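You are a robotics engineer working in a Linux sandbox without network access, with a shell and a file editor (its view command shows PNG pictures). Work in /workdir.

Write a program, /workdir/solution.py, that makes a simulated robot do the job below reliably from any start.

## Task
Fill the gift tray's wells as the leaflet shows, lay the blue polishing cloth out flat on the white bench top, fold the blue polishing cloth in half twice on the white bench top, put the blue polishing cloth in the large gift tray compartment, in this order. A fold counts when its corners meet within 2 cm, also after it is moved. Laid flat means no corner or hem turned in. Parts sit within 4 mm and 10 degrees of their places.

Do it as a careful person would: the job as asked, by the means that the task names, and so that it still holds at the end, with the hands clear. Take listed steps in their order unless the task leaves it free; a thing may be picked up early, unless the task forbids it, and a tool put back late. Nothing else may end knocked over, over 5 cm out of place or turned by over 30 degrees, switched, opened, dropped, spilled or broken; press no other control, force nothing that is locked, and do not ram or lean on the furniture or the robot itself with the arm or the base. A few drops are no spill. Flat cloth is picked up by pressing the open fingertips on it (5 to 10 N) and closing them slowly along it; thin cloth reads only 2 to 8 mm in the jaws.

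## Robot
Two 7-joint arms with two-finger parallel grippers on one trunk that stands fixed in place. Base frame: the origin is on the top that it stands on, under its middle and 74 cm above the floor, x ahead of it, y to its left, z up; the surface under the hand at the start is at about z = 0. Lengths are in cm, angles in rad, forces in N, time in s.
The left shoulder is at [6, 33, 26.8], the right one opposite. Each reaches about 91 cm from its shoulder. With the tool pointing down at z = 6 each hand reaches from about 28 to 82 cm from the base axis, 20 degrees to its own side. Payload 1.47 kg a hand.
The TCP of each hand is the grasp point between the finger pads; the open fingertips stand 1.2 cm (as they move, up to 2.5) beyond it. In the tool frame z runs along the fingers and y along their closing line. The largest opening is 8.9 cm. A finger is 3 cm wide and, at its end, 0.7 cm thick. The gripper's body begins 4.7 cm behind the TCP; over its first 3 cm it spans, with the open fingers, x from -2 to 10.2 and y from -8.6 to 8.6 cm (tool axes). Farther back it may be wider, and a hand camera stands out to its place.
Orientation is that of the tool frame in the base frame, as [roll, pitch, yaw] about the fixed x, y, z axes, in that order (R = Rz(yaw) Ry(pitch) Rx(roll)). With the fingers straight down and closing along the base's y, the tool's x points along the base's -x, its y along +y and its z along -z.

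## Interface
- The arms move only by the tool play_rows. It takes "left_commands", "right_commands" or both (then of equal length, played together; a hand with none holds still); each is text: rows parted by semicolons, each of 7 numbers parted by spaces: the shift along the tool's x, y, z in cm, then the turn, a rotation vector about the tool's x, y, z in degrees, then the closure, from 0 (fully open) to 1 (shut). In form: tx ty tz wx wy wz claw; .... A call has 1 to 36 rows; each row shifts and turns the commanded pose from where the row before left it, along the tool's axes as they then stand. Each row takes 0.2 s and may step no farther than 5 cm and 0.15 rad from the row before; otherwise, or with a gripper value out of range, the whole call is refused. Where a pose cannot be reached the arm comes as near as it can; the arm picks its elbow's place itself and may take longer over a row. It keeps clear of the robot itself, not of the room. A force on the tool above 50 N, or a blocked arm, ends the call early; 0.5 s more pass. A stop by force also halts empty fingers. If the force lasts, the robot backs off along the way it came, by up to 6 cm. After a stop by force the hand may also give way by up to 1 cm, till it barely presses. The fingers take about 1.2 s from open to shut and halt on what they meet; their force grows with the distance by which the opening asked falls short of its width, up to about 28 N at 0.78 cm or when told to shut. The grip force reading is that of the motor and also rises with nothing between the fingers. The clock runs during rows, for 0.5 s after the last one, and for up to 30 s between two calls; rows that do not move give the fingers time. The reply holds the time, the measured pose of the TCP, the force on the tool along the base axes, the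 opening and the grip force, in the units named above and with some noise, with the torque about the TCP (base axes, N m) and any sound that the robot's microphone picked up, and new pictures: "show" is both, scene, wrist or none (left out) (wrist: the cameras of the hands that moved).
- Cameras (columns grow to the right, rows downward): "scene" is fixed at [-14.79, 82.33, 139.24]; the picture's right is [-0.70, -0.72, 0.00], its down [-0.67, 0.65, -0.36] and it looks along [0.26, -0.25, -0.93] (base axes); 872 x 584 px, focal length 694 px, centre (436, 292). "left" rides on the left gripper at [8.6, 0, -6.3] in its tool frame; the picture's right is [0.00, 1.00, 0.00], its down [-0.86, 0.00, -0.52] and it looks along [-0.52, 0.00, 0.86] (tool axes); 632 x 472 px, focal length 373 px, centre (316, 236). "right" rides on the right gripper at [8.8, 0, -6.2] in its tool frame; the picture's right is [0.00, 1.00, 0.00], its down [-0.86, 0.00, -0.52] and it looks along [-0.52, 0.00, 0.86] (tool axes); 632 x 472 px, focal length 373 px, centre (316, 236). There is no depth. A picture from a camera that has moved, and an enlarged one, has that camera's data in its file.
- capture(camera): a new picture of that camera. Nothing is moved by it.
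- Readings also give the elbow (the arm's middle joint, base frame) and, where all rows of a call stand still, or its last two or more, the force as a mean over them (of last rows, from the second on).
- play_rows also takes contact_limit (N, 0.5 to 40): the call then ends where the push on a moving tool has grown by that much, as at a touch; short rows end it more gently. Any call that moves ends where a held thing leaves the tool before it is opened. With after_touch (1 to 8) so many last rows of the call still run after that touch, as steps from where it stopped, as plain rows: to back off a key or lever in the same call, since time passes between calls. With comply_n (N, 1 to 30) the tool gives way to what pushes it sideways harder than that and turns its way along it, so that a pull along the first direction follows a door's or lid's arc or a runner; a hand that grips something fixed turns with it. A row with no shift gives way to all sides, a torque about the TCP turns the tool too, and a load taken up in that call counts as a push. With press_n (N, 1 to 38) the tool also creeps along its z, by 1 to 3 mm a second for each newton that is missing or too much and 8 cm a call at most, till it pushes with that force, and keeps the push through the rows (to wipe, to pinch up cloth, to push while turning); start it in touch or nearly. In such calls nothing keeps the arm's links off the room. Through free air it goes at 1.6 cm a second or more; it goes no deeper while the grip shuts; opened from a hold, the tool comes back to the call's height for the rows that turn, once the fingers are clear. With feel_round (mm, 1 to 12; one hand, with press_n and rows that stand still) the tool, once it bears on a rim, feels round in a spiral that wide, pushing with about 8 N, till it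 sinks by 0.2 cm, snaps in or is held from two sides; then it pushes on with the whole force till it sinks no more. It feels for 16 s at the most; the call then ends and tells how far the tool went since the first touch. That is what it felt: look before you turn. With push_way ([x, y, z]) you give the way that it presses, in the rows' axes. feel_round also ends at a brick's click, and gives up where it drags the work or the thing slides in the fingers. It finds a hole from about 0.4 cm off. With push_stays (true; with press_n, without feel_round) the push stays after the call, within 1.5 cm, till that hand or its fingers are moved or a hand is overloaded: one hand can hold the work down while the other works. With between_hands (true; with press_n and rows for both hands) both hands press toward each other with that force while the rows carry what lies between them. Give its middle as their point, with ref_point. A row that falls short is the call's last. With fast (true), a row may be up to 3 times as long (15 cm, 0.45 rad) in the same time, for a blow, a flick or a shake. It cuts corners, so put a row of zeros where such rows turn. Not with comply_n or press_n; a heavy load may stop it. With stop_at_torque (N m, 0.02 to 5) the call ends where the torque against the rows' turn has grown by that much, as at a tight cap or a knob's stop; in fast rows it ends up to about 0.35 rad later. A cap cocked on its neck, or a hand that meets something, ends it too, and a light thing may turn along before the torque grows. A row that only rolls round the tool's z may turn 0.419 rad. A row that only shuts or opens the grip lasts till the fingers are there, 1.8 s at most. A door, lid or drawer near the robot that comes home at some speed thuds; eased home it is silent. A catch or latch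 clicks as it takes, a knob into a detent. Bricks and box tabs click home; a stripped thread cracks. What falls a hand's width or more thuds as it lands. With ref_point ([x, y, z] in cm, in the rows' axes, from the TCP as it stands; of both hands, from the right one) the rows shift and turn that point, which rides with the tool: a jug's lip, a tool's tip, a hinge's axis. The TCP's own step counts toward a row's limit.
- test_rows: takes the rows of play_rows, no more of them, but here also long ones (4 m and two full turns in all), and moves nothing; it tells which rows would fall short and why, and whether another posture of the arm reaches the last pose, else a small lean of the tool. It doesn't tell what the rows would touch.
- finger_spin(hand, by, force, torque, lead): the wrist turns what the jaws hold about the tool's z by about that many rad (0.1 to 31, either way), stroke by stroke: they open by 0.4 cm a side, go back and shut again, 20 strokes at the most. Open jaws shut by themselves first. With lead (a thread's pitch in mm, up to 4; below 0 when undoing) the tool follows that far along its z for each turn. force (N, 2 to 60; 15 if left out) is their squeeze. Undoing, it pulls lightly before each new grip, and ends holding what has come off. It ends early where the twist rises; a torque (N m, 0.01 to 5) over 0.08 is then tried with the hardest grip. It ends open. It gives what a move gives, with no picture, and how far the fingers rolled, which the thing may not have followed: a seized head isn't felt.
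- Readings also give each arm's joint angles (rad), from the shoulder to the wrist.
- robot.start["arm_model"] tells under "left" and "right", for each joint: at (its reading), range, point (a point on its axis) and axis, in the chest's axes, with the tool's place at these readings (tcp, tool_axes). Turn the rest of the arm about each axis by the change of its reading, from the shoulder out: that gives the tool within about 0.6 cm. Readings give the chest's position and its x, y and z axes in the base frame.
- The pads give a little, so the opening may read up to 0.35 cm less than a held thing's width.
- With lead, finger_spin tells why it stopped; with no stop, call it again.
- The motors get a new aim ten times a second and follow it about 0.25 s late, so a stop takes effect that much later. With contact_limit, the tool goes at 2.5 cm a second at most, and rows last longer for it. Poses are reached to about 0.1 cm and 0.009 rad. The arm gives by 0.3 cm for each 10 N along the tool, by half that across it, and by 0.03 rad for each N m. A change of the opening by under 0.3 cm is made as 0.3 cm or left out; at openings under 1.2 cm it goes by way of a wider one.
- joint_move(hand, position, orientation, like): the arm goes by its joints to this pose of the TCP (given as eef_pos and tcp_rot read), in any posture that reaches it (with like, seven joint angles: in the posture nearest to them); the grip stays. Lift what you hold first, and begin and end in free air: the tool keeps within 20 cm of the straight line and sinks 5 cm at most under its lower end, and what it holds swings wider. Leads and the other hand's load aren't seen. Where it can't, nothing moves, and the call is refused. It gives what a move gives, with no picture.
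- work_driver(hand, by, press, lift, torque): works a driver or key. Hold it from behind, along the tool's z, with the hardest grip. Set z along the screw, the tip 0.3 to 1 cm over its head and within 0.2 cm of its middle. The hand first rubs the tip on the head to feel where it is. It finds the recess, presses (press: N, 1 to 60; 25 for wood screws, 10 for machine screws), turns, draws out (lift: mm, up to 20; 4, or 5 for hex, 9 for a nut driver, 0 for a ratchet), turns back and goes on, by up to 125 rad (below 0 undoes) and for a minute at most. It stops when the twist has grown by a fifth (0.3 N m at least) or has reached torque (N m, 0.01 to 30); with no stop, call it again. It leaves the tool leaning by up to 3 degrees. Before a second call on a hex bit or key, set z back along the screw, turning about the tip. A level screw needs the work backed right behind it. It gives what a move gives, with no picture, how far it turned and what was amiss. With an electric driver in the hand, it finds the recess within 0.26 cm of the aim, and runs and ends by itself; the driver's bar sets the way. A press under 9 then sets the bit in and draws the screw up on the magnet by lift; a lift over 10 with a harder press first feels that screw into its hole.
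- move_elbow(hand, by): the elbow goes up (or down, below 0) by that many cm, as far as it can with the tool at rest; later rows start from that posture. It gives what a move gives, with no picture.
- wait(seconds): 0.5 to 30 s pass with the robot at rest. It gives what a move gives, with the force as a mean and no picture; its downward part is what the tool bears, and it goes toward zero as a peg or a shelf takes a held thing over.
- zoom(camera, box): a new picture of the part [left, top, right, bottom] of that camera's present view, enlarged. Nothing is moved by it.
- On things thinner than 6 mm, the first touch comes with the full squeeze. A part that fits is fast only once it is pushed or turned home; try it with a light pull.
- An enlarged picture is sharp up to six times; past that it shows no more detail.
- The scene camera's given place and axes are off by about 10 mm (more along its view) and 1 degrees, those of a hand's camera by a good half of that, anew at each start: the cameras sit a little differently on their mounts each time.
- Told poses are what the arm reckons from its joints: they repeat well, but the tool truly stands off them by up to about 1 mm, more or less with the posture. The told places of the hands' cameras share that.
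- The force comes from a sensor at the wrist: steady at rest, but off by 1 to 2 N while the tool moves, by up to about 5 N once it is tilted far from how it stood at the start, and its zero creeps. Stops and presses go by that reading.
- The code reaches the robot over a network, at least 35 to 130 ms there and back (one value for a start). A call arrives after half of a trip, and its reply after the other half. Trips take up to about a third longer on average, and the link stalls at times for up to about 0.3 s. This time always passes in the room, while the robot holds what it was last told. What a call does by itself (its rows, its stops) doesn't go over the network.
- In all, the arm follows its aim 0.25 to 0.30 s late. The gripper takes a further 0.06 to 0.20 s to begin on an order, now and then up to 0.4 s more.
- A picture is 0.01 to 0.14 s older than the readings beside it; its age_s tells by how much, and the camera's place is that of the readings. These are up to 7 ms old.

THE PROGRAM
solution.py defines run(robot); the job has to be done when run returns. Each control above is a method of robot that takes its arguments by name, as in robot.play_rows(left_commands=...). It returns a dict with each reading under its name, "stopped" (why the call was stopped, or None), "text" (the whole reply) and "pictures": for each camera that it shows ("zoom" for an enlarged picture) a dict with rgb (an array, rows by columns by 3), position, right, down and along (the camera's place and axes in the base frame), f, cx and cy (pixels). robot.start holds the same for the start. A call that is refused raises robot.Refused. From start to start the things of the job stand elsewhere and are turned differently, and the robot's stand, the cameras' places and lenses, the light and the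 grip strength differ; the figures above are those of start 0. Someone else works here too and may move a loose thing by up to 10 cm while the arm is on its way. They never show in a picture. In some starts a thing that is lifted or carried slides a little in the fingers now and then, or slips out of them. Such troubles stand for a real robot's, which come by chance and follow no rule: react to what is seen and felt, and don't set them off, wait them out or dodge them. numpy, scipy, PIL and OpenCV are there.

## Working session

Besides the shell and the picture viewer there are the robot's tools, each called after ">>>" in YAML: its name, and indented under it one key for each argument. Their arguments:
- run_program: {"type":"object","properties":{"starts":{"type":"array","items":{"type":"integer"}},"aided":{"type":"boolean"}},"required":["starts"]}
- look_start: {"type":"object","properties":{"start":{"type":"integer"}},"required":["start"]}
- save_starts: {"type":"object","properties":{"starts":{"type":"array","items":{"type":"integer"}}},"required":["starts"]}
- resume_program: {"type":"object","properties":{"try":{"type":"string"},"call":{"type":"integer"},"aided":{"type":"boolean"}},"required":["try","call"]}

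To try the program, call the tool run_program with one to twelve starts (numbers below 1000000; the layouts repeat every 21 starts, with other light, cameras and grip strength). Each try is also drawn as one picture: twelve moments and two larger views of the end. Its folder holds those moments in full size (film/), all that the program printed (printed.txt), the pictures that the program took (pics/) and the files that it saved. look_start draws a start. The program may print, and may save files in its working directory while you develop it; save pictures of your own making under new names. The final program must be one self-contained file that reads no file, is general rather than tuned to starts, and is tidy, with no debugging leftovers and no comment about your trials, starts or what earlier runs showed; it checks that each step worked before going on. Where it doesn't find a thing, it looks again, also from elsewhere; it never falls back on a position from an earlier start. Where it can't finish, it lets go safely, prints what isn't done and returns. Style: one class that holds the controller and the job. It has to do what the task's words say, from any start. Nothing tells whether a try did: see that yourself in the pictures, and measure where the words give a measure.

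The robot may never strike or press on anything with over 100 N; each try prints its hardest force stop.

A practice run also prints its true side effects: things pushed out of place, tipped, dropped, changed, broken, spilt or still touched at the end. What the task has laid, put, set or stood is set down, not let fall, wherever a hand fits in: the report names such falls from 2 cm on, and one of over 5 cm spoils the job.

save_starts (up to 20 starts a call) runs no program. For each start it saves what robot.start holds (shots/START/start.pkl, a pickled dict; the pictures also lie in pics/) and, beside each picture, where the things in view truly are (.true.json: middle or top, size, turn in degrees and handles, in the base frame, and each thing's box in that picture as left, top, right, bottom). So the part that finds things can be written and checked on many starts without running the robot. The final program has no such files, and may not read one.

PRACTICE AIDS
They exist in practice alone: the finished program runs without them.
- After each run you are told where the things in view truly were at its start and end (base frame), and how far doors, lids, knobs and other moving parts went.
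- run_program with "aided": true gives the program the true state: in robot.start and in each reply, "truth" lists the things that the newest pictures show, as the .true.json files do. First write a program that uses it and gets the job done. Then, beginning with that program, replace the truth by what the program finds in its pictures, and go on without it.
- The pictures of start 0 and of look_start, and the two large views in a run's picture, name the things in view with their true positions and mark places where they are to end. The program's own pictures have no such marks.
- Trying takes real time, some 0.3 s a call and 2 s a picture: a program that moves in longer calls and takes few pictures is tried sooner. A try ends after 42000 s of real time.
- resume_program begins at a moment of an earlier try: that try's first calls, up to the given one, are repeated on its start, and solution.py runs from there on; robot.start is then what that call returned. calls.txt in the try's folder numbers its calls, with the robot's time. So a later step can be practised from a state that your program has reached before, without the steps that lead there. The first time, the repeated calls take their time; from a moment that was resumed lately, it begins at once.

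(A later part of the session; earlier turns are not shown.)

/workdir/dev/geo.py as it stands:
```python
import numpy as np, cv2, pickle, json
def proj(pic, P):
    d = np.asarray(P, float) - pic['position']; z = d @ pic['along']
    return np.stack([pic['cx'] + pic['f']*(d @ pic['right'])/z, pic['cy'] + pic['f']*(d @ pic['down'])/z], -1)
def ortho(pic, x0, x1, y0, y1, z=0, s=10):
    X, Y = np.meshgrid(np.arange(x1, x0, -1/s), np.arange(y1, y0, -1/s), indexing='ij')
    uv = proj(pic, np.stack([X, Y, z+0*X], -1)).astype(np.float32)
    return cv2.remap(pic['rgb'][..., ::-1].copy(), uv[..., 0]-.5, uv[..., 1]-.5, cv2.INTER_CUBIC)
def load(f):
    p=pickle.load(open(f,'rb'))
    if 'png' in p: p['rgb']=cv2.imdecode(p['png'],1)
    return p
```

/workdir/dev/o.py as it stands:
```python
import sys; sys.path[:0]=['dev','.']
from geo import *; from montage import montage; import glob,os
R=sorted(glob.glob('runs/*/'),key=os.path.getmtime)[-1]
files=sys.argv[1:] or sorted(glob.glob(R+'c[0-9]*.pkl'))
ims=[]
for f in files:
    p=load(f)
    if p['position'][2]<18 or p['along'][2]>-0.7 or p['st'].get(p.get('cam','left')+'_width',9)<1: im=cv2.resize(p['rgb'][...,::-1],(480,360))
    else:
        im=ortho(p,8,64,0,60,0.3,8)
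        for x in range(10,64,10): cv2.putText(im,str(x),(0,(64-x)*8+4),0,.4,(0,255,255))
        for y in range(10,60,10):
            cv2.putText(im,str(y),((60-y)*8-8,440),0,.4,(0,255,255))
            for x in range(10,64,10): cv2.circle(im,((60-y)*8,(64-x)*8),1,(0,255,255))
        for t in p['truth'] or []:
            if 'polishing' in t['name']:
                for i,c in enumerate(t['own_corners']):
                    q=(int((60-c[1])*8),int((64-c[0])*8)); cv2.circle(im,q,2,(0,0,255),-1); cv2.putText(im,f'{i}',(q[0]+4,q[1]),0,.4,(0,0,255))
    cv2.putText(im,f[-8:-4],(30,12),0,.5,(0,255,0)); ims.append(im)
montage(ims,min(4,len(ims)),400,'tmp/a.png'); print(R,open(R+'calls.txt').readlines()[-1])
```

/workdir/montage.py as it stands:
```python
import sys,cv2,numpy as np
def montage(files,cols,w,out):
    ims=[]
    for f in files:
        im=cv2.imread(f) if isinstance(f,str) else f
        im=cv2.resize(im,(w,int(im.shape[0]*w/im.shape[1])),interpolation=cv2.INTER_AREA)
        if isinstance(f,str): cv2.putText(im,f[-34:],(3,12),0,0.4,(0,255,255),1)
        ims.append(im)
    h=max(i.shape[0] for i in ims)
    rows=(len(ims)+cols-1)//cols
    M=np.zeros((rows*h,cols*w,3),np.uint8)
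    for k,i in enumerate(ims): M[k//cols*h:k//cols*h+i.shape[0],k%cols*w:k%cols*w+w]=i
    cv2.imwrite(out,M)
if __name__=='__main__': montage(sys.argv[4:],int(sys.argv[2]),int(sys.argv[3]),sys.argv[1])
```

```bash
cd /workdir && cat src/20_vis.py src/30_core.py
```

```text
def contrast(a, b):
    """How far one colour channel outweighs another, damped in the dark."""
    return (a - b) / np.maximum(a + b + 8, 40)


def camera_of(view, mount):
    """A hand camera's origin, axes and focal length, set right by how it sits on its mount."""
    axes = view.axes @ Rotation.from_rotvec(mount[3:6], degrees=True).as_matrix()
    return view.origin + view.axes @ mount[:3], axes, view.focal * (1 + mount[6] / 100)


def to_pixels(view, points):
    origin, axes, focal = camera_of(view, view.mount)
    local = (points - origin) @ axes
    return view.centre + focal * local[..., :2] / np.maximum(local[..., 2:], 0.1)


def to_level(view, pixels, z, mount=None):
    """Where the pixels' rays pass the height z, or each of several heights."""
    origin, axes, focal = camera_of(view, view.mount if mount is None else mount)
    rays = np.c_[(pixels - view.centre) / focal, np.ones(len(pixels))] @ axes.T
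    slopes = rays[:, :2] / np.minimum(rays[:, 2:], -0.05)
    return origin[:2] + np.multiply.outer(z - origin[2], slopes)


def sample(view, image, points):
    """The image's values at a two-dimensional array of points; 0 out of view."""
    pixels = to_pixels(view, points).astype(np.float32) - 0.5
    return cv2.remap(image.astype(np.float32), np.clip(pixels, -9, 9999), None, cv2.INTER_LINEAR)


def under(image, pixels):
    return image[pixels[..., 1].astype(int), pixels[..., 0].astype(int)]


def at_height(xy, z):
    return np.concatenate([xy, np.broadcast_to(z, np.shape(xy)[:-1])[..., None]], -1)


def resampled(polygon, count):
    """Evenly spaced points round a closed polygon."""
    ring = np.vstack([polygon, polygon[:1]])
    along = np.r_[0, np.cumsum(length(np.diff(ring, axis=0)))]
    marks = np.linspace(0, along[-1], count, endpoint=False)
    return np.stack([np.interp(marks, along, coordinate) for coordinate in ring.T], -1)


def outlines(view, strength, level, convex=False):
    """The outline, in pixels, of each patch that is stronger than the level and wholly in view."""
    fine = np.uint8(cv2.resize(strength, None, fx=3, fy=3) > level)
    for contour in cv2.findContours(fine, cv2.RETR_LIST, cv2.CHAIN_APPROX_NONE)[0]:
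        inside = contour.min() > 3 and (contour < np.array(fine.shape[::-1]) - 4).all()
        if inside and cv2.contourArea(contour, oriented=True) < -400:
            yield (resampled((cv2.convexHull(contour) if convex else contour)[:, 0], 48) + 0.5) / 3


def area(points):
    return cv2.contourArea(np.float32(points))


def robust_fit(errors, guess):
    """Least squares that stray points can't pull aside."""
    change = np.zeros(len(guess))
    for scale in (0.5, 0.08):
        fit = least_squares(lambda x: errors(guess + x), change, loss="cauchy", f_scale=scale, max_nfev=40)
        change = fit.x
    return SimpleNamespace(x=guess + change, fun=fit.fun)


def best_match(images, points, weights, low, high):
    """The [x, y, heading] at which a thing's weighted points best suit the views' images, and how well."""
    step = np.array([2.5, 2.5, 10.0])
    for _ in range(5):
        poses = np.stack(np.meshgrid(*map(np.arange, low, high + step / 2, step)), -1).reshape(-1, 3)
        flat = poses[:, None, :2] + points[:, :1] * toward(poses[:, 2:]) + points[:, 1:2] * toward(poses[:, 2:] + 90)
        seen = sum(sample(view, image, at_height(flat, points[:, 2])) for view, image in images)
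        scores = np.clip(seen, -1, 1).reshape(len(poses), -1) @ weights.ravel() / abs(weights).sum()
        best, step = poses[scores.argmax()], step / 2
        low, high = best - 3 * step, best + 3 * step
    return poses[scores > scores.max() - 1e-3].mean(0), scores.max()


def border(corners, shift):
    """Points along a polygon's sides, shifted outward."""
    ends = np.roll(corners, 1, 0)
    normals = unit(turned(ends - corners, 90))
    normals *= np.sign(((corners - corners.mean(0)) * normals).sum(1))[:, None]
    return (np.linspace(corners, ends, 8)[1:-1] + shift * normals).reshape(-1, 2)


def darkness(view):
    return np.where(view.light < 0.33, 1.0, -1.0) * view.clear


def find_leaflet(views):
    shifts = (-2.2, -0.7, 0.7, 2.2)
    face = np.vstack([border(drawing, shift) for shift in shifts for drawing in LEAFLET_DRAWINGS])
    points = face[:, :1] * [0, 1, 0] + face[:, 1:] * LEAFLET_SLOPE
    weights = np.repeat(-np.sign(shifts), len(points) // len(shifts))
    pose, score = best_match([(view, darkness(view)) for view in views], points, weights, [28, 30, -30], [56, 95, 30])
    return pose if score > 0.5 else None


def find_tray(views):
    """Roughly where the tray is: a dark oblong on the white top, red at the compartment's end."""
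    shifts = (-2.5, -0.8, 1.2, 3.0)
    flat = np.vstack([border(TRAY_HALF * [[1, 1], [1, -1], [-1, -1], [-1, 1]], shift) for shift in shifts])
    dark = np.repeat(-np.sign(shifts), len(flat) // len(shifts))
    weights = np.c_[dark, (dark > 0) * np.sign(3.0 - flat[:, 0]) / 2]
    images = [(view, np.dstack([darkness(view), np.sign(view.red - 0.15) * view.clear])) for view in views]
    pose, score = best_match(images, at_height(flat, FOAM_TOP), weights, [8, 40, -90], [45, 95, 90])
    return pose if score > 0.5 else None


def well_sightings(views, tray):
    """Pair the red floors that the views show with the wells of a tray that lies about there."""
    sightings = []
    for view in views:
        for pixels in outlines(view, view.red, 0.11):
            if np.median(under(view.red, (pixels + pixels.mean(0)) / 2)) > 0.42:
                continue
            light = under(view.light * view.clear, pixels)
            local = turned(to_level(view, pixels, 1.0) - tray[:2], -tray[2])
            for well in WELLS:
                if length(local.mean(0) - well.xy) < 2.8 and 1.3 < area(local) / well.half ** 2 < 4.2:
                    sightings.append((view, well, pixels[light > 0.55 * np.percentile(light, 85)]))
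    return sightings


def well_errors(sightings, tray, mount=None):
    """How far each sighted outline lies from its well's rim or, where that hides nothing, its foot."""
    errors = []
    for view, well, pixels in sightings:
        local = turned(to_level(view, pixels, np.array([TRAY_FLOOR, FOAM_TOP]), mount) - tray[:2], -tray[2]) - well.xy
        errors.append((abs(local).max(-1) if well.kind == "brooch" else length(local)).max(0) - well.half)
    return np.concatenate(errors)


def part_colour(view, kind):
    """How strongly each pixel has this part's colour, and the strength at which the part begins."""
    if kind in ("brooch", "pot"):
        return view.red + 3 * np.minimum(view.yellow, 0), 0.26
    if kind == "phial":
        return np.minimum(view.blue, 4 * (view.red - view.yellow) + 0.12), 0.14
    return np.minimum(view.yellow, 4 * view.red + 0.15), 0.18


def part_errors(view, part, pixels, xy, floor):
    """How far an outline lies from that of an upright part. Its foot, where the colour fades, counts less."""
    def distance(profile):
        levels = np.vstack([np.linspace(a, b, 12) for a, b in zip(profile, profile[1:])])
        gaps = length(to_level(view, pixels, floor + levels[:, 0]) - xy) - levels[:, 1:]
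        return gaps.min(0), levels[gaps.argmin(0), 0]

    errors, z = distance(part.profile)
    errors = errors * np.where((z < 1.0) & (errors < 0), 0.3, 1.0)
    if part.cap:
        cap = distance(part.cap)[0]
        errors = np.where(abs(cap) < abs(errors), cap, errors)
    return errors


def stands_out(view, kind, pixels):
    """Whether a patch is more than a shade within cloth or lining of a like colour."""
    halo = np.clip(1.35 * pixels - 0.35 * pixels.mean(0), 0, 2 * view.centre - 1)
    return np.median(under({"brooch": view.red, "phial": view.blue}.get(kind, view.yellow), halo)) < 0.13


def brooch_heading(view, xy, floor):
    """The heading at which all four sides of a square meet edges of the brooch's top."""
    angles = np.arange(0.0, 360.0, 0.5)
    out, along = toward(angles)[:, None], toward(angles + 90)[:, None] * np.linspace(-1.5, 1.5, 16)[:, None]
    shades = np.array([sample(view, view.light, at_height(xy + radius * out + along, floor + 2.1)).mean(1)
                       for radius in np.arange(1.55, 2.1, 0.04)])
    edges = np.sqrt(abs(shades[2:] - shades[:-2]).max(0))
    return angles[edges.reshape(4, -1).sum(0).argmax()]


def top_view(view, image, middle, half, z, cell=0.2):
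    """The image as seen from straight above at the height z, and the place of each of its cells."""
    marks = np.arange(-half, half, cell)
    places = middle + np.dstack(np.meshgrid(marks, marks))
    return sample(view, image, at_height(places, z)), places


def largest_patch(mask):
    count, labels, stats, _ = cv2.connectedComponentsWithStats(np.uint8(mask))
    return np.uint8(labels == 1 + stats[1:, cv2.CC_STAT_AREA].argmax()) if count > 1 else np.uint8(mask)


def heap_cylinders(view, mask, height):
    """Upright cylinders that cover a heap of cloth, which rises from its edges."""
    above, places = top_view(view, mask, view.origin[:2], 45, 1.0, 0.5)
    heap = largest_patch(cv2.morphologyEx(np.uint8(above > 0.5), cv2.MORPH_OPEN, np.ones((3, 3))))
    depth = 0.5 * cv2.distanceTransform(heap, cv2.DIST_L2, 3)[::4, ::4]
    if (depth > 0).sum() < 12:
        return []
    return [[*xy, 1.2, height * min(1.0, 0.1 + inward / 5)] for xy, inward in zip(places[::4, ::4][depth > 0], depth[depth > 0])]


class GiftPacker:
    """The two-arm controller and the job. A step that can't go on raises RuntimeError."""

    def __init__(self, robot):
        self.robot = robot
        self.now = dict(robot.start)
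        self.opening = {hand: self.now[hand + "_width"] for hand in SHOULDER}
        self.mount = {hand: np.zeros(7) for hand in SHOULDER}
        self.load = {hand: [] for hand in SHOULDER}
        self.white = {}
        self.tray = None
        self.leaflet = None
        self.clutter = {}
        self.loose = []
        self.filled = set()
        self.done = []

    # ------------------------------------------------------------------ motion

    def pose(self, hand):
        """The measured pose, its yaw counted the way the last joint is wound."""
        axes = Rotation.from_euler("xyz", self.now[hand + "_tcp_rot"]).as_matrix()
        pose = pose_of(self.now[hand + "_eef_pos"], axes)
        spin = np.degrees(self.now[hand + "_joint angles"][6]) * (1 if hand == LEFT else -1)
        near = heading(pose[:2] - SHOULDER[hand][:2]) - 180 + spin
        pose[3] = near + wrap(pose[3] - near)
        return pose

    def width(self, hand):
        return self.now[hand + "_width"]

    @staticmethod
    def unwound(hand, pose):
        """The same pose with the yaw that lies within the last joint's range."""
        middle = heading(pose[:2] - SHOULDER[hand][:2]) - 180
        return pose_at(pose, pose[2], middle + wrap(pose[3] - middle), pose[4:])

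    @staticmethod
    def steps(waypoints, step=4.0, turn=7.5):
        """Poses along straight legs, the first left out. A waypoint may hold a pose per hand."""
        poses = []
        for a, b in zip(waypoints, waypoints[1:]):
            change = np.asarray(b) - a
            count = max(1, np.ceil(length(change[..., :3]).max() / step), np.ceil(length(change[..., 3:]).max() / turn))
            poses.extend(np.linspace(a, b, int(count) + 1)[1:])
        return np.array(poses)

    def room_distance(self, points):
        """Distance from points to the furniture, the robot's columns and the things on the bench."""
        flat = points[..., :2]
        gaps = [BACK_WALL_X - points[..., 0], SIDE_WALL_Y - points[..., 1], box_distance(points, *SILL) - 0.5,
                length(flat) - 4.5]
        gaps += [np.maximum(length(flat - shoulder[:2]) - 7.0, points[..., 2] - 30) for shoulder in SHOULDER.values()]
        if self.leaflet is not None:
            local = turned(flat - self.leaflet[:2], -self.leaflet[2])
            face = 0.454 * points[..., 2] - 0.891 * local[..., 0]
            beyond = np.stack([face, abs(local[..., 1]) - 21.0, points[..., 2] - 26.5], -1)
            gaps.append(box_distance(beyond, -1e3, 0) - 0.3)
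        return np.min(gaps, 0)

    def clutter_distance(self, points, ignore=()):
        """Distance from points to the tray and to the loose things, each a set of upright cylinders."""
        gaps = [np.full(points.shape[:-1], 99.0)]
        if self.tray is not None and "tray" not in ignore:
            local = np.dstack([turned(points[..., :2] - self.tray[:2], -self.tray[2]), points[..., 2]])
            gaps.append(box_distance(local, [*-TRAY_HALF, -9], [*TRAY_HALF, TRAY_RIM]))
        upright = [(part.kind, part.xy, part.floor) for part in self.loose if "parts" not in ignore and not part.taken]
        upright += [(WELLS[index].kind, self.on_tray(WELLS[index].xy), TRAY_FLOOR) for index in self.filled]
        cylinders = [[*xy, PARTS[kind].width * (0.62 if kind == "brooch" else 0.5), floor + PARTS[kind].height]
                     for kind, xy, floor in upright]
        cylinders += [row for name, rows in self.clutter.items() if name not in ignore for row in rows]
        if cylinders:
            x, y, radius, height = np.transpose(cylinders)
            low = points[..., 2] < height.max() + 8
            near = points[low][:, None]
            distance = np.maximum(length(near[..., :2] - np.c_[x, y]) - radius, near[..., 2] - height)
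            gaps[0][low] = distance.min(1)
        return np.min(gaps, 0)

    def on_tray(self, local):
        return self.tray[:2] + turned(local, self.tray[2])

    def margins(self, paths, width=None, ignore=()):
        """The room that the arms have at each pose of their paths; below zero it can't be taken."""
        arms = {hand: sweep(hand, self.now[hand + "_joint angles"], paths.get(hand, [self.pose(hand)]),
                            width if width and hand in paths else self.width(hand), self.load[hand]) for hand in SHOULDER}
        left, right = arms.values()
        apart = length(left.centres[:, :, None] - right.centres[:, None]) - left.radii[:, None] - right.radii
        gaps = [apart.min((1, 2))]
        for arm in map(arms.get, paths):
            distance = np.minimum(self.room_distance(arm.centres), self.clutter_distance(arm.centres, ignore))
            gaps += [arm.room, (distance - arm.radii).min(1)]
        return np.min(gaps, 0)

    def margin(self, ways, width=None, ignore=()):
        """The least room along each hand's waypoints, not counting the way to the first."""
        waypoints = np.stack(list(ways.values()), 1)
        lead = self.steps([np.array([self.pose(hand) for hand in ways]), waypoints[0]], 8.0, 25.0)
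        poses = np.array([*lead, *self.steps(waypoints, 1.5)])
        return self.margins(dict(zip(ways, poses.swapaxes(0, 1))), width, ignore)[len(lead) - 1:].min()

    def play(self, paths, openings=None, **options):
        """Run the hands through equally many poses. Tells whether the rows were stopped."""
        rows = {}
        for hand, poses in paths.items():
            poses = np.vstack([self.pose(hand), poses])
            axes = axes_of(poses)
            shifts = np.einsum("nij,ni->nj", axes[:-1], np.diff(poses[:, :3], axis=0))
            turns = Rotation.from_matrix(axes[:-1].transpose(0, 2, 1) @ axes[1:]).as_rotvec(degrees=True)
            asked = np.broadcast_to(self.opening[hand] if openings is None else openings, len(shifts))
            self.opening[hand] = asked[-1]
            table = np.c_[shifts, turns, np.clip(1 - asked / OPEN, 0, 1)]
            rows[hand + "_commands"] = [" ".join(f"{value:.4f}" for value in row) for row in table]
        for first in range(0, len(shifts), 36):
            commands = {key: ";".join(lines[first:first + 36]) for key, lines in rows.items()}
            self.now.update(self.robot.play_rows(**commands, **options))
            if self.now["stopped"]:
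                return True
        return False

    def follow(self, paths, openings=None):
        """Play paths that should meet nothing, and check that the hands arrived."""
        if self.play(paths, openings):
            raise RuntimeError(self.now["stopped"])
        for hand, poses in paths.items():
            if length(self.pose(hand)[:3] - poses[-1][:3]) > 1.5:
                raise RuntimeError(f"the {hand} hand fell short of its goal")

    def move(self, hand, *waypoints, step=3.0, opening=None):
        self.follow({hand: self.steps([self.pose(hand), *waypoints], step)}, opening)

    def move_both(self, *waypoints, step=2.5):
        """Move both hands in step; each waypoint is a pair of poses, left then right."""
        poses = self.steps([np.array([self.pose(LEFT), self.pose(RIGHT)]), *map(np.array, waypoints)], step)
        self.follow({LEFT: poses[:, 0], RIGHT: poses[:, 1]})

    def grip(self, hand, opening, rows=1, **options):
        openings = np.linspace(self.opening[hand], opening, rows + 1)[1:]
        self.play({hand: np.tile(self.pose(hand), (rows, 1))}, openings, **options)

    def rest(self, seconds=0.5):
        self.now.update(self.robot.wait(seconds=seconds))

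    def route(self, hand, goal, width, ignore=()):
        """Waypoints through free air: the plainest way if it is clear, else one bent until it is."""
        start, base = self.pose(hand), SHOULDER[hand][:2]

        def rated(vias):
            margins = self.margins({hand: self.steps([start, start, *vias, goal], 1.5)}, width, ignore)
            ramp = 0.12 * np.arange(len(margins)) - 0.4
            wanted = np.minimum(1.2, np.minimum(margins[0] + ramp, max(margins[-1], 0.3) + ramp[::-1]))
            return SimpleNamespace(vias=vias, lack=(np.maximum(wanted - margins, 0) ** 2).sum(),
                                   passable=margins.min() > min(-0.3, margins[0] - 0.2))

        bearing = (heading(start[:2] - base) + heading(goal[:2] - base)) / 2
        hub = base + 29.0 * toward(bearing) if hand == LEFT else [28.0, (start[1] + goal[1]) / 2]
        aside = turned(unit(goal[:2] - start[:2]), 90)
        plain = [[]] + [[shifted((start + goal) / 2, by * aside)] for by in (5, -5, 10, -10)]
        for z in sorted({max(start[2], goal[2], floor) for floor in (0.0, 14.0, 22.0, 30.0)}):
            plain += [[raised(start, z), raised(goal, z)],
                      [raised(start, z), pose_at(hub, z, (start[3] + goal[3]) / 2), raised(goal, z)]]
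        plain += [[raised(start, max(start[2], 12)), pose_at(hub, 18, (start[3] + goal[3]) / 2), raised(goal, max(goal[2], 12))]]
        best = None
        for option in map(rated, plain):
            if best is None or option.lack < best.lack:
                best = option
            if best.lack < 0.05:
                break
        random = np.random.default_rng(0)
        for _ in range(400):
            if best.lack < 0.05:
                break
            vias = np.array(best.vias) if len(best.vias) else np.linspace(start, goal, 5)[1:-1]
            vias[random.integers(len(vias))] += random.normal(0, [2, 2, 2.5, 10, 6, 6]) * random.uniform(0.3, 1.5)
            vias[:, 2] = np.maximum(vias[:, 2], min(start[2], goal[2]))
            best = min(best, rated(vias), key=lambda option: option.lack)
        if not best.passable:
            raise RuntimeError(f"no clear way for the {hand} hand")
        return [*best.vias, goal]

    def travel(self, hand, goal, opening=None, ignore=(), step=4.5):
        way = self.route(hand, goal, max(self.width(hand), opening or 0), ignore)
        self.move(hand, *way, step=step, opening=opening)
```

```bash
cd /workdir && cat src/40_look.py src/50_parts.py
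```

```text
    # ------------------------------------------------------------------ seeing

    def view_of(self, hand, picture):
        """A picture's camera, its colour contrasts and the pixels that the fingers leave clear."""
        image = cv2.GaussianBlur(picture["rgb"].astype(np.float32), (0, 0), 0.8)
        grey = image.min(2)
        white = self.white.setdefault(hand, np.median(image[grey > np.percentile(grey, 60)], 0))
        r, g, b = (image * white.mean() / white).transpose(2, 0, 1)
        view = SimpleNamespace(
            origin=np.array(picture["position"]), axes=np.array([picture[key] for key in ("right", "down", "along")]).T,
            focal=picture["f"], centre=np.array([picture["cx"], picture["cy"]]), mount=self.mount[hand],
            red=contrast(r, g), yellow=contrast(g, b), blue=contrast(b, r), light=g / np.percentile(grey, 85))
        pose, half, tip = self.pose(hand), self.width(hand) / 2, fingertip(self.width(hand))
        fingers = np.zeros(grey.shape, np.uint8)
        for side in (-1, 1):
            box = [[x, side * (half + y), tip - z] for x in (-1.7, 1.7) for y, z in [(-0.3, -0.3), (1.2, -0.3), (-0.3, 7), (3.5, 6)]]
            corners = to_pixels(view, pose[:3] + box @ axes_of(pose).T)
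            cv2.fillConvexPoly(fingers, cv2.convexHull(corners.astype(np.int32)), 1)
        view.clear = fingers == 0
        return view

    def look(self, hand):
        self.rest()
        return self.view_of(hand, self.robot.capture(camera=hand)["pictures"][hand])

    def calibrate(self, views):
        """Find how the left camera sits on its mount, and the tray, from the wells seen from all sides."""
        sightings = well_sightings(views, self.tray)
        if len({id(view) for view, _, _ in sightings}) < 4:
            return False
        fit = robust_fit(lambda x: np.r_[well_errors(sightings, x[:3], x[3:]), 0.05 * x[3:]], np.r_[self.tray, np.zeros(7)])
        if np.percentile(abs(fit.fun), 80) > 0.1:
            return False
        self.tray, self.mount[LEFT][:] = fit.x[:3], fit.x[3:]
        return True

    def track_tray(self, view, wanted):
        """Set the tray's place right by the empty wells in view. Tells whether the wanted one is among them."""
        sightings = well_sightings([view], self.tray)
        if not any(well is wanted for _, well, _ in sightings):
            return False
        fit = robust_fit(lambda tray: np.r_[well_errors(sightings, tray), 0.05 * (tray[2] - self.tray[2])], self.tray)
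        if np.percentile(abs(fit.fun), 80) > 0.1:
            return False
        self.tray = fit.x
        return True

    def floor_at(self, xy):
        """The height that a part at this place stands on."""
        local = turned(xy - self.tray[:2], -self.tray[2])
        return TRAY_FLOOR if (abs(local) < TRAY_HALF).all() else 0.0

    def parts_in(self, view, kinds=PARTS, floor=None):
        """The upright parts that a view shows, on the bench or the tray unless their floor is given."""
        found = []
        for kind in kinds:
            shape = PARTS[kind]
            for pixels in outlines(view, *part_colour(view, kind), convex=not shape.cap):
                flat = to_level(view, pixels, 2.2 + (floor or 0.0))
                xy = flat.mean(0)
                sight = np.linspace([*xy, 2.2 + (floor or 0.0)], view.origin, 30)
                on_bench = xy[0] > FRONT_EDGE_X and self.room_distance(sight).min() > 0.3
                if not (on_bench and 0.12 < area(flat) / shape.width ** 2 < 2.0 and stands_out(view, kind, pixels)):
                    continue
                z = self.floor_at(xy) if floor is None else floor
                fit = robust_fit(lambda place: part_errors(view, shape, pixels, place, z), xy)
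                error = np.percentile(abs(fit.fun), 75)
                if error < 0.13 + 0.001 * length(sight[0] - view.origin):
                    turn = brooch_heading(view, fit.x, z) if kind == "brooch" else None
                    found.append(SimpleNamespace(kind=kind, xy=fit.x, floor=z, turn=turn, error=error, taken=False))
        return found

    def take_stock(self, view):
        """Note the parts in view as seated or loose. Gives the loose ones."""
        fresh = []
        for part in self.parts_in(view):
            seats = {index for index, well in enumerate(WELLS)
                     if well.kind == part.kind and length(self.on_tray(well.xy) - part.xy) < 0.35}
            self.filled |= seats
            if not seats:
                fresh.append(part)
        self.loose = fresh + [old for old in self.loose if all(length(old.xy - new.xy) > 2.0 for new in fresh)]
        return fresh

    # ------------------------------------------------------------------ filling the wells

    def look_from(self, hand, poses, opening=OPEN):
        """Views from those of the poses that are free."""
        for pose in poses:
            if self.margin({hand: [pose, pose]}) > 0.5:
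                self.travel(hand, pose, opening)
                yield self.look(hand)

    def best_way(self, hand, ways, width, ignore=(), costs=0.0, least=-0.3):
        """Of several ways, one that has room and needs little turning of the wrist."""
        margins = np.array([self.margin({hand: way}, width, ignore) for way in ways])
        turns = np.array([abs(way[0][3] - self.pose(hand)[3]) + 10 * length(way[0][4:]) for way in ways])
        best = np.argmax(np.minimum(margins, 1.2) - turns / 800 - costs)
        if margins[best] < least:
            raise RuntimeError(f"no room for the {hand} hand")
        return ways[best]

    def survey(self, nudge=(0.0, 0.0), opening=OPEN):
        """Look over the bench, and find the leaflet, the tray and the cloth."""
        poses = [shifted(np.array(pose, float), nudge) for pose in SURVEY_POSES]
        views = list(self.look_from(LEFT, poses, opening))
        leaflet, tray = find_leaflet(views), find_tray(views)
        self.leaflet = self.leaflet if leaflet is None else leaflet
        if tray is not None and (self.tray is None or length((tray - self.tray) * [1, 1, 0.2]) > 1.5):
            self.tray = tray
        self.clutter["cloth"] = max((heap_cylinders(view, view.blue > 0.15, 6.5) for view in views), key=len)
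        return views

    def find_bearings(self):
        """Learn where everything stands, and how the left camera sits."""
        self.travel(RIGHT, RIGHT_READY, OPEN)
        view = self.look(RIGHT)
        self.clutter["laundry"] = heap_cylinders(view, view.yellow > 0.2, 12.0)
        for nudge in NUDGES:
            views = self.survey(nudge)
            if self.tray is None or self.leaflet is None:
                continue
            wells = self.on_tray([9.6, 0.0])
            sides = [pose_at(wells + 1.5 * toward(yaw), z, yaw) for yaw, z in [(0, 10), (-90, 13), (-250, 13), (-180, 10)]]
            views += self.look_from(LEFT, sides)
            if self.calibrate(views):
                for view in views:
                    self.take_stock(view)
                return
        raise RuntimeError("the tray and its leaflet weren't found")

    def seek(self, kind):
        """A loose part of this kind; where none is known, look for it anew, from other places each time."""
        for nudge in [None, *NUDGES]:
            if nudge is not None:
                views = self.survey(nudge)
                self.loose = []
                for view in views:
                    self.take_stock(view)
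            for part in self.loose:
                if part.kind == kind:
                    return part
        raise RuntimeError(f"no upright {kind} was found")

    def yaws_for(self, xy, turn):
        """The yaws at which the left hand can take a round part, or a square one with this heading."""
        yaws = np.arange(0, 360, 15) if turn is None else turn + np.arange(0, 360, 90)
        return [self.unwound(LEFT, pose_at(xy, 0, yaw))[3] for yaw in yaws]

    def way_onto(self, part, opening):
        """From where the camera sees the part well, down to the grasp; askew only where there is no other room."""
        shape = PARTS[part.kind]

        def way(yaw, beyond, lean, last):
            return [tip_pose(part.xy + ahead * toward(yaw), part.floor + shape.hold + up, yaw, np.multiply(share, lean), shape.width)
                    for ahead, up, share in [(beyond, CARRY_LIFT, 1), (0, CARRY_LIFT, 1), (0, 1.5, max(last, 0.7)), (0, 0, last)]]

        yaws, outward = self.yaws_for(part.xy, part.turn), unit(part.xy - SHOULDER[LEFT][:2])
        square = [way(yaw, beyond, lean, 0) for yaw in yaws
                  for beyond, lean in [(2, (0, 0)), (0, (0, -8)), (0, (-12, 5)), (0, (-25, 5))]]
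        if part.turn is not None:
            yaws = yaws + self.yaws_for(part.xy, part.turn - 18) + self.yaws_for(part.xy, part.turn + 18)
        askew = [way(yaw, 0, lean, 0.7) for yaw in yaws for lean in (16 * outward, -16 * outward)]
        costs = np.repeat([0.0, 1.1], [len(square), len(askew)])
        return self.best_way(LEFT, square + askew, opening, ["tray"] * (part.floor > 0), costs)

    def held_place(self, view, hold):
        """How far ahead of the fingers' middle the held part is, by its near edge; None if that isn't seen."""
        pose, shape = self.pose(LEFT), PARTS[hold.kind]
        z, radius = (shape.cap or shape.profile)[0]
        ahead = np.arange(-1.0, 1.0, 0.01)
        strip = pose[:2] + turned(np.dstack(np.meshgrid(ahead - radius, np.linspace(-0.2, 0.2, 9))), pose[3])
        colour, level = part_colour(view, hold.kind)
        shade = sample(view, np.clip(colour / level, 0.5, 1.2), at_height(strip, pose[2] - hold.drop + z)).mean(0)
        rise = np.convolve(np.gradient(shade), np.bartlett(21), "same") * (-1 if shape.cap else 1)
        return ahead[rise.argmax()] if rise.max() > 0.15 else None

    def approach(self, kind, opening):
        """Go above a part of this kind and see it from there. Gives the part and the way down, if it is still there."""
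        known = self.seek(kind)
        self.loose = [part for part in self.loose if part is not known]
        way = np.array(self.way_onto(known, opening))
        self.travel(LEFT, way[0], opening)
        for part in self.take_stock(self.look(LEFT)):
            turn = wrap(part.turn - known.turn, 90) if part.kind == kind == "brooch" else 0.0
            if part.kind == kind and length(part.xy - known.xy) < 0.6 and abs(turn) < 6:
                return part, way[1:] + pose_at(part.xy - known.xy, 0, turn)
        return None, None

    def pick_up(self, kind):
        """Grip a part of this kind and lift it. Gives how it is held, or None if that didn't work."""
        width = PARTS[kind].width
        part, way = self.approach(kind, width + 1.5)
        if part is None:
            return None
        self.move(LEFT, way[0])
        if not self.play({LEFT: self.steps(way, 0.5, 4)}, contact_limit=4):
            self.move(LEFT, way[-1])
            self.grip(LEFT, width - 0.9, 3)
            view, pose = self.look(LEFT), self.pose(LEFT)
            hold = SimpleNamespace(kind=kind, drop=pose[2] - part.floor, ahead=(part.xy - pose[:2]) @ toward(pose[3]),
                                   turn=None if part.turn is None else pose[3] - wrap(part.turn - self.tray[2], 90))
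            hold.seen = self.held_place(view, hold)
            hold.square = (length(pose[4:]) < 2 and self.width(LEFT) < width + 0.1
                           and hold.seen is not None and abs(hold.seen - hold.ahead) < 0.6)
            if self.width(LEFT) > width - 0.5:
                self.loose = [other for other in self.loose if other is not part]
                self.load[LEFT] = [[7, *(width / 2 - 0.5) * toward(angle), hold.drop - 0.5, 0.5] for angle in range(0, 360, 60)]
                if not self.play({LEFT: self.steps(way[::-1], 1.5, 5)}):
                    return hold
        self.load[LEFT] = []
        self.grip(LEFT, width + 1.5)
        self.move(LEFT, way[0], step=1.5)
        return None

    def carry(self, goal):
        """Travel with a part in the left hand. Tells whether it is still there."""
        width = self.width(LEFT)
        stopped = self.play({LEFT: self.steps([self.pose(LEFT), *self.route(LEFT, goal, width)], 3.0)})
        return not stopped and self.width(LEFT) > width - 0.4

    def lower(self, hand, z, force, step=0.2):
        """Go down to the height z. Tells whether the hand touched something on the way."""
        pose = self.pose(hand)
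        return self.play({hand: self.steps([pose, raised(pose, z)], step)}, contact_limit=force)

    def let_go(self, hold):
        self.load[LEFT] = []
        self.grip(LEFT, PARTS[hold.kind].width + 0.5)
        self.move(LEFT, raised(self.pose(LEFT), max(self.pose(LEFT)[2], hold.drop + CARRY_LIFT + 0.5)), step=1.5)

    def set_aside(self, hold):
        """Stand a badly held part in the empty compartment, to take it anew from there."""
        place = self.on_tray(COMPARTMENT + [2.0, 0.0])
        if self.carry(self.unwound(LEFT, pose_at(place, hold.drop + CARRY_LIFT, self.pose(LEFT)[3]))):
            self.lower(LEFT, hold.drop + TRAY_FLOOR - 0.2, 3, 0.3)

    def insert(self, well, hold):
        """Lower the held part into its well, feeling for the opening if it meets the rim."""
        yaw, seat = self.pose(LEFT)[3], hold.drop + TRAY_FLOOR
        if hold.turn is not None:
            yaw += wrap(self.tray[2] - yaw, 90)
        for miss in [(0, 0), (0.12, 0), (-0.12, 0), (0, 0.12), (0, -0.12)]:
            over = pose_at(self.on_tray(well.xy) + turned(np.subtract(miss, [hold.ahead, 0]), yaw), hold.drop + FOAM_TOP + 0.4, yaw)
            self.move(LEFT, raised(over, max(over[2], self.pose(LEFT)[2])), over, step=1.2)
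            self.move(LEFT, over)
            self.lower(LEFT, seat - 0.3, 2.5, 0.12)
            if self.pose(LEFT)[2] < seat + 0.6:
                if self.pose(LEFT)[2] > seat + 0.15:
                    self.lower(LEFT, seat - 0.1, 5, 0.1)
                return True
            self.move(LEFT, over)
            if self.has_slid(self.look(LEFT), hold):
                break
        self.move(LEFT, raised(over, hold.drop + CARRY_LIFT))
        return False

    def has_slid(self, view, hold):
        place = self.held_place(view, hold)
        return place is None or abs(place - hold.seen) > 0.12

    def deliver(self, well, hold):
        """Carry the held part to its well and seat it, or else set it down safely."""
        for _ in range(3 if hold.square else 0):
            xy = self.on_tray(well.xy)
            yaws = self.yaws_for(xy, None if hold.turn is None else self.tray[2])
            ways = [[pose_at(xy + ahead * toward(yaw), hold.drop + up, yaw)
                     for ahead, up in [(2.5, CARRY_LIFT), (0, CARRY_LIFT), (0, TRAY_FLOOR)]] for yaw in yaws]
            twists = 0 if hold.turn is None else abs(wrap(np.array(yaws) - hold.turn))
            lookout = self.best_way(LEFT, ways, self.width(LEFT) + 0.6, ["tray"], twists / 300)[0]
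            if not self.carry(lookout):
                break
            view = self.look(LEFT)
            if self.track_tray(view, well):
                if not self.has_slid(view, hold) and self.insert(well, hold):
                    self.let_go(hold)
                    self.move(LEFT, raised(lookout, 11.0))
                    return
                break
            self.survey(opening=None)
        if self.width(LEFT) > PARTS[hold.kind].width - 0.6:
            self.set_aside(hold)
        self.let_go(hold)

    def fill_wells(self):
        for index, well in enumerate(WELLS):
            for _ in range(8):
                hold = self.pick_up(well.kind)
                if hold:
                    self.deliver(well, hold)
                    self.take_stock(self.look(LEFT))
                if index in self.filled:
                    break
            else:
                raise RuntimeError(f"the {well.kind} couldn't be seated")
```

```bash
cd /workdir && cat dev/dbg.py dev/off.py; cat l.sh
```

```text
import pickle as _pk, time as _tm, sys as _sys, traceback as _tb
np.set_printoptions(precision=2, suppress=True, linewidth=200)
_log = open('log.txt', 'w')
def LOG(*a): print(*a, file=_log, flush=True)
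class Spy:
    def __init__(s, robot):
        s.r = robot; s.start = robot.start; s.Refused = robot.Refused; s.n = 0; s.st = dict(robot.start); s.truth = robot.start.get('truth'); s.t0 = _tm.time(); s.job = None
    def __getattr__(s, name):
        f = getattr(s.r, name)
        def call(**k):
            who = '>'.join(x.name for x in _tb.extract_stack()[-7:-1] if x.name not in ('play', 'follow', 'run', '<module>', 'main', '_run_module_as_main', '_run_code', '<lambda>', '<listcomp>'))
            r = f(**k); s.n += 1
            s.truth = r.get('truth', s.truth)
            if name in ('capture', 'zoom'):
                pic = list(r['pictures'].values())[0]
                _pk.dump({**{a: b for a, b in pic.items() if a != 'rgb'}, 'cam': k['camera'], 'truth': s.truth, 'who': who, 'job': {a: b for a, b in vars(s.job).items() if a not in ('robot', 'now')} if s.job else None,
                          'png': cv2.imencode('.png', pic['rgb'])[1], 'st': {a: b for a, b in s.st.items() if a not in ('pictures', 'truth')}}, open(f'c{s.n:03d}.pkl', 'wb'))
                LOG(f'#{s.n} cap {k["camera"]} {who}')
            else:
                s.st.update(r)
                hands = [h for h in ('left', 'right') if h+'_commands' in k or k.get('hand') == h]
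                for h in hands:
                    LOG(f"#{s.n} [{_tm.time()-s.t0:.0f}s t={s.st['t']:.0f}] {who} {h[0]} {pose_of(s.st[h+'_eef_pos'], Rotation.from_euler('xyz', s.st[h+'_tcp_rot']).as_matrix())} z={s.st[h+'_eef_pos'][2]} F={np.array(s.st[h+'_contact_force'])} M={np.array(s.st[h+'_moment'])*100} w={s.st[h+'_width']} g={s.st[h+'_grip_force']} q3,7={s.st[h+'_joint angles'][2]:.1f},{s.st[h+'_joint angles'][6]:.1f}")
                for l in r['text'].split('\n'):
                    if not l.startswith(('t:', 'left_', 'right_', 'chest', 'head pan', 'stops so', 'hardest', 'truth')) and 'joints allow' not in l and 'as much as was asked' not in l: LOG('    !!', l[:200])
            return r
        return call
    def things(s, name): return [t for t in s.truth or [] if name in t['name']]
    def cloth(s):
        for t in s.things('polishing cloth'): LOG('CLOTH', t['own_corners'], 'open', t['lies_open'], 'top', t['top_z']); return np.array(t['own_corners'])
def begin(robot):
    spy = Spy(robot); j = GiftPacker(spy); spy.job = j
    for h in SHOULDER:
        if robot.start[h+'_grip_force'] > 5: j.opening[h] = 0.0
    j.clutter['shirt'] = [(20, -8, 11, 11)]
    return spy, j
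def trace(*names):
    def wrapm(name):
        f = getattr(GiftPacker, name)
        def g(*a, **k):
            r = f(*a, **k)
            def fmt(v):
                if isinstance(v, SimpleNamespace): return '{'+' '.join(f'{a}={fmt(b)}' for a, b in vars(v).items() if np.size(b) < 13)+'}'
                if isinstance(v, (list, tuple)): return '['+' '.join(map(fmt, v))+']'
                return f'{v:.2f}' if isinstance(v, (float, np.floating)) else str(v).replace('\n', '')
            LOG('   =', name, fmt(r), a[0].tray if name in ('track_tray', 'calibrate') else '')
            return r
        setattr(GiftPacker, name, g)
    for n in names: wrapm(n)
def guarded(f):
    def run(robot):
        try: f(robot)
        except Exception as e: LOG('FAIL', _tb.format_exc()); print('FAIL', repr(e))
    return run
import glob, pickle, sys
src=''.join(open(f).read() for f in sorted(glob.glob('/workdir/src/[0-8]*.py')))
exec(compile(src,'src','exec'))
np.set_printoptions(precision=2, suppress=True, linewidth=200)
P = lambda *a: np.array((list(a)+[0, 0])[:6], float)
def offline(n=1):
    return GiftPacker(SimpleNamespace(start=pickle.load(open(f'/workdir/shots/{n}/start.pkl','rb'))))
sys.path[:0]=['/workdir/dev','/workdir']
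from geo import load
from montage import montage
def vload(j, f):
    p = load(f); j.now.update(p['st']); v = j.view_of(p['cam'], p); v.truth = p['truth']; v.rgb = p['rgb']; v.file = f; v.p = p; return v
KIND = {'brooch mount':'brooch','polish phial':'phial','pill pot':'pot','thimble':'thimble','napkin ring':'ring'}
def restore(f):
    p = load(f); j = offline(); vars(j).update(p['job']); return j, vload(j, f)
def why(j, v, kind, floor=0.0):
    for px in outlines(v, *part_colour(v, kind), convex=not PARTS[kind].cap):
        flat = to_level(v, px, 2.2+floor); f = robust_fit(lambda x: part_errors(v, PARTS[kind], px, x, floor), flat.mean(0))
        print(v.file[-8:], kind, px.mean(0), f.x, 'area %.2f' % (area(flat)/PARTS[kind].width**2), stands_out(v, kind, px), 'err', np.percentile(abs(f.fun), [50, 75]), 'room %.1f' % j.room_distance(np.linspace([*flat.mean(0), 2.2+floor], v.origin, 30)).min())
def show(v, kind, c, floor=0.0, size=110):
    q0 = np.round(to_pixels(v, np.r_[c, floor+2.0])); k = 330/size
    im = cv2.resize(cv2.getRectSubPix(v.rgb[..., ::-1].copy(), (size, size), tuple(q0-.5)), None, fx=k, fy=k, interpolation=cv2.INTER_CUBIC); im = (255*(im/255.)**0.7).astype(np.uint8)
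    for px in outlines(v, *part_colour(v, kind), convex=not PARTS[kind].cap):
        for q in px: cv2.circle(im, tuple(((q-q0+size/2)*k).astype(int)), 1, (0, 255, 0))
    for z, r in PARTS[kind].profile:
        for q in to_pixels(v, at_height(c+r*toward(np.arange(0, 360, 8.)), floor+z)): cv2.circle(im, tuple(((q-q0+size/2)*k).astype(int)), 0, (255, 255, 0))
    return im
R=$(ls -dt runs/*/ | head -1); grep -E "${1:-.}" $R/log.txt | cut -c1-190; rm -f tmp/a.png; python3 dev/o.py 2>/dev/null; date
```

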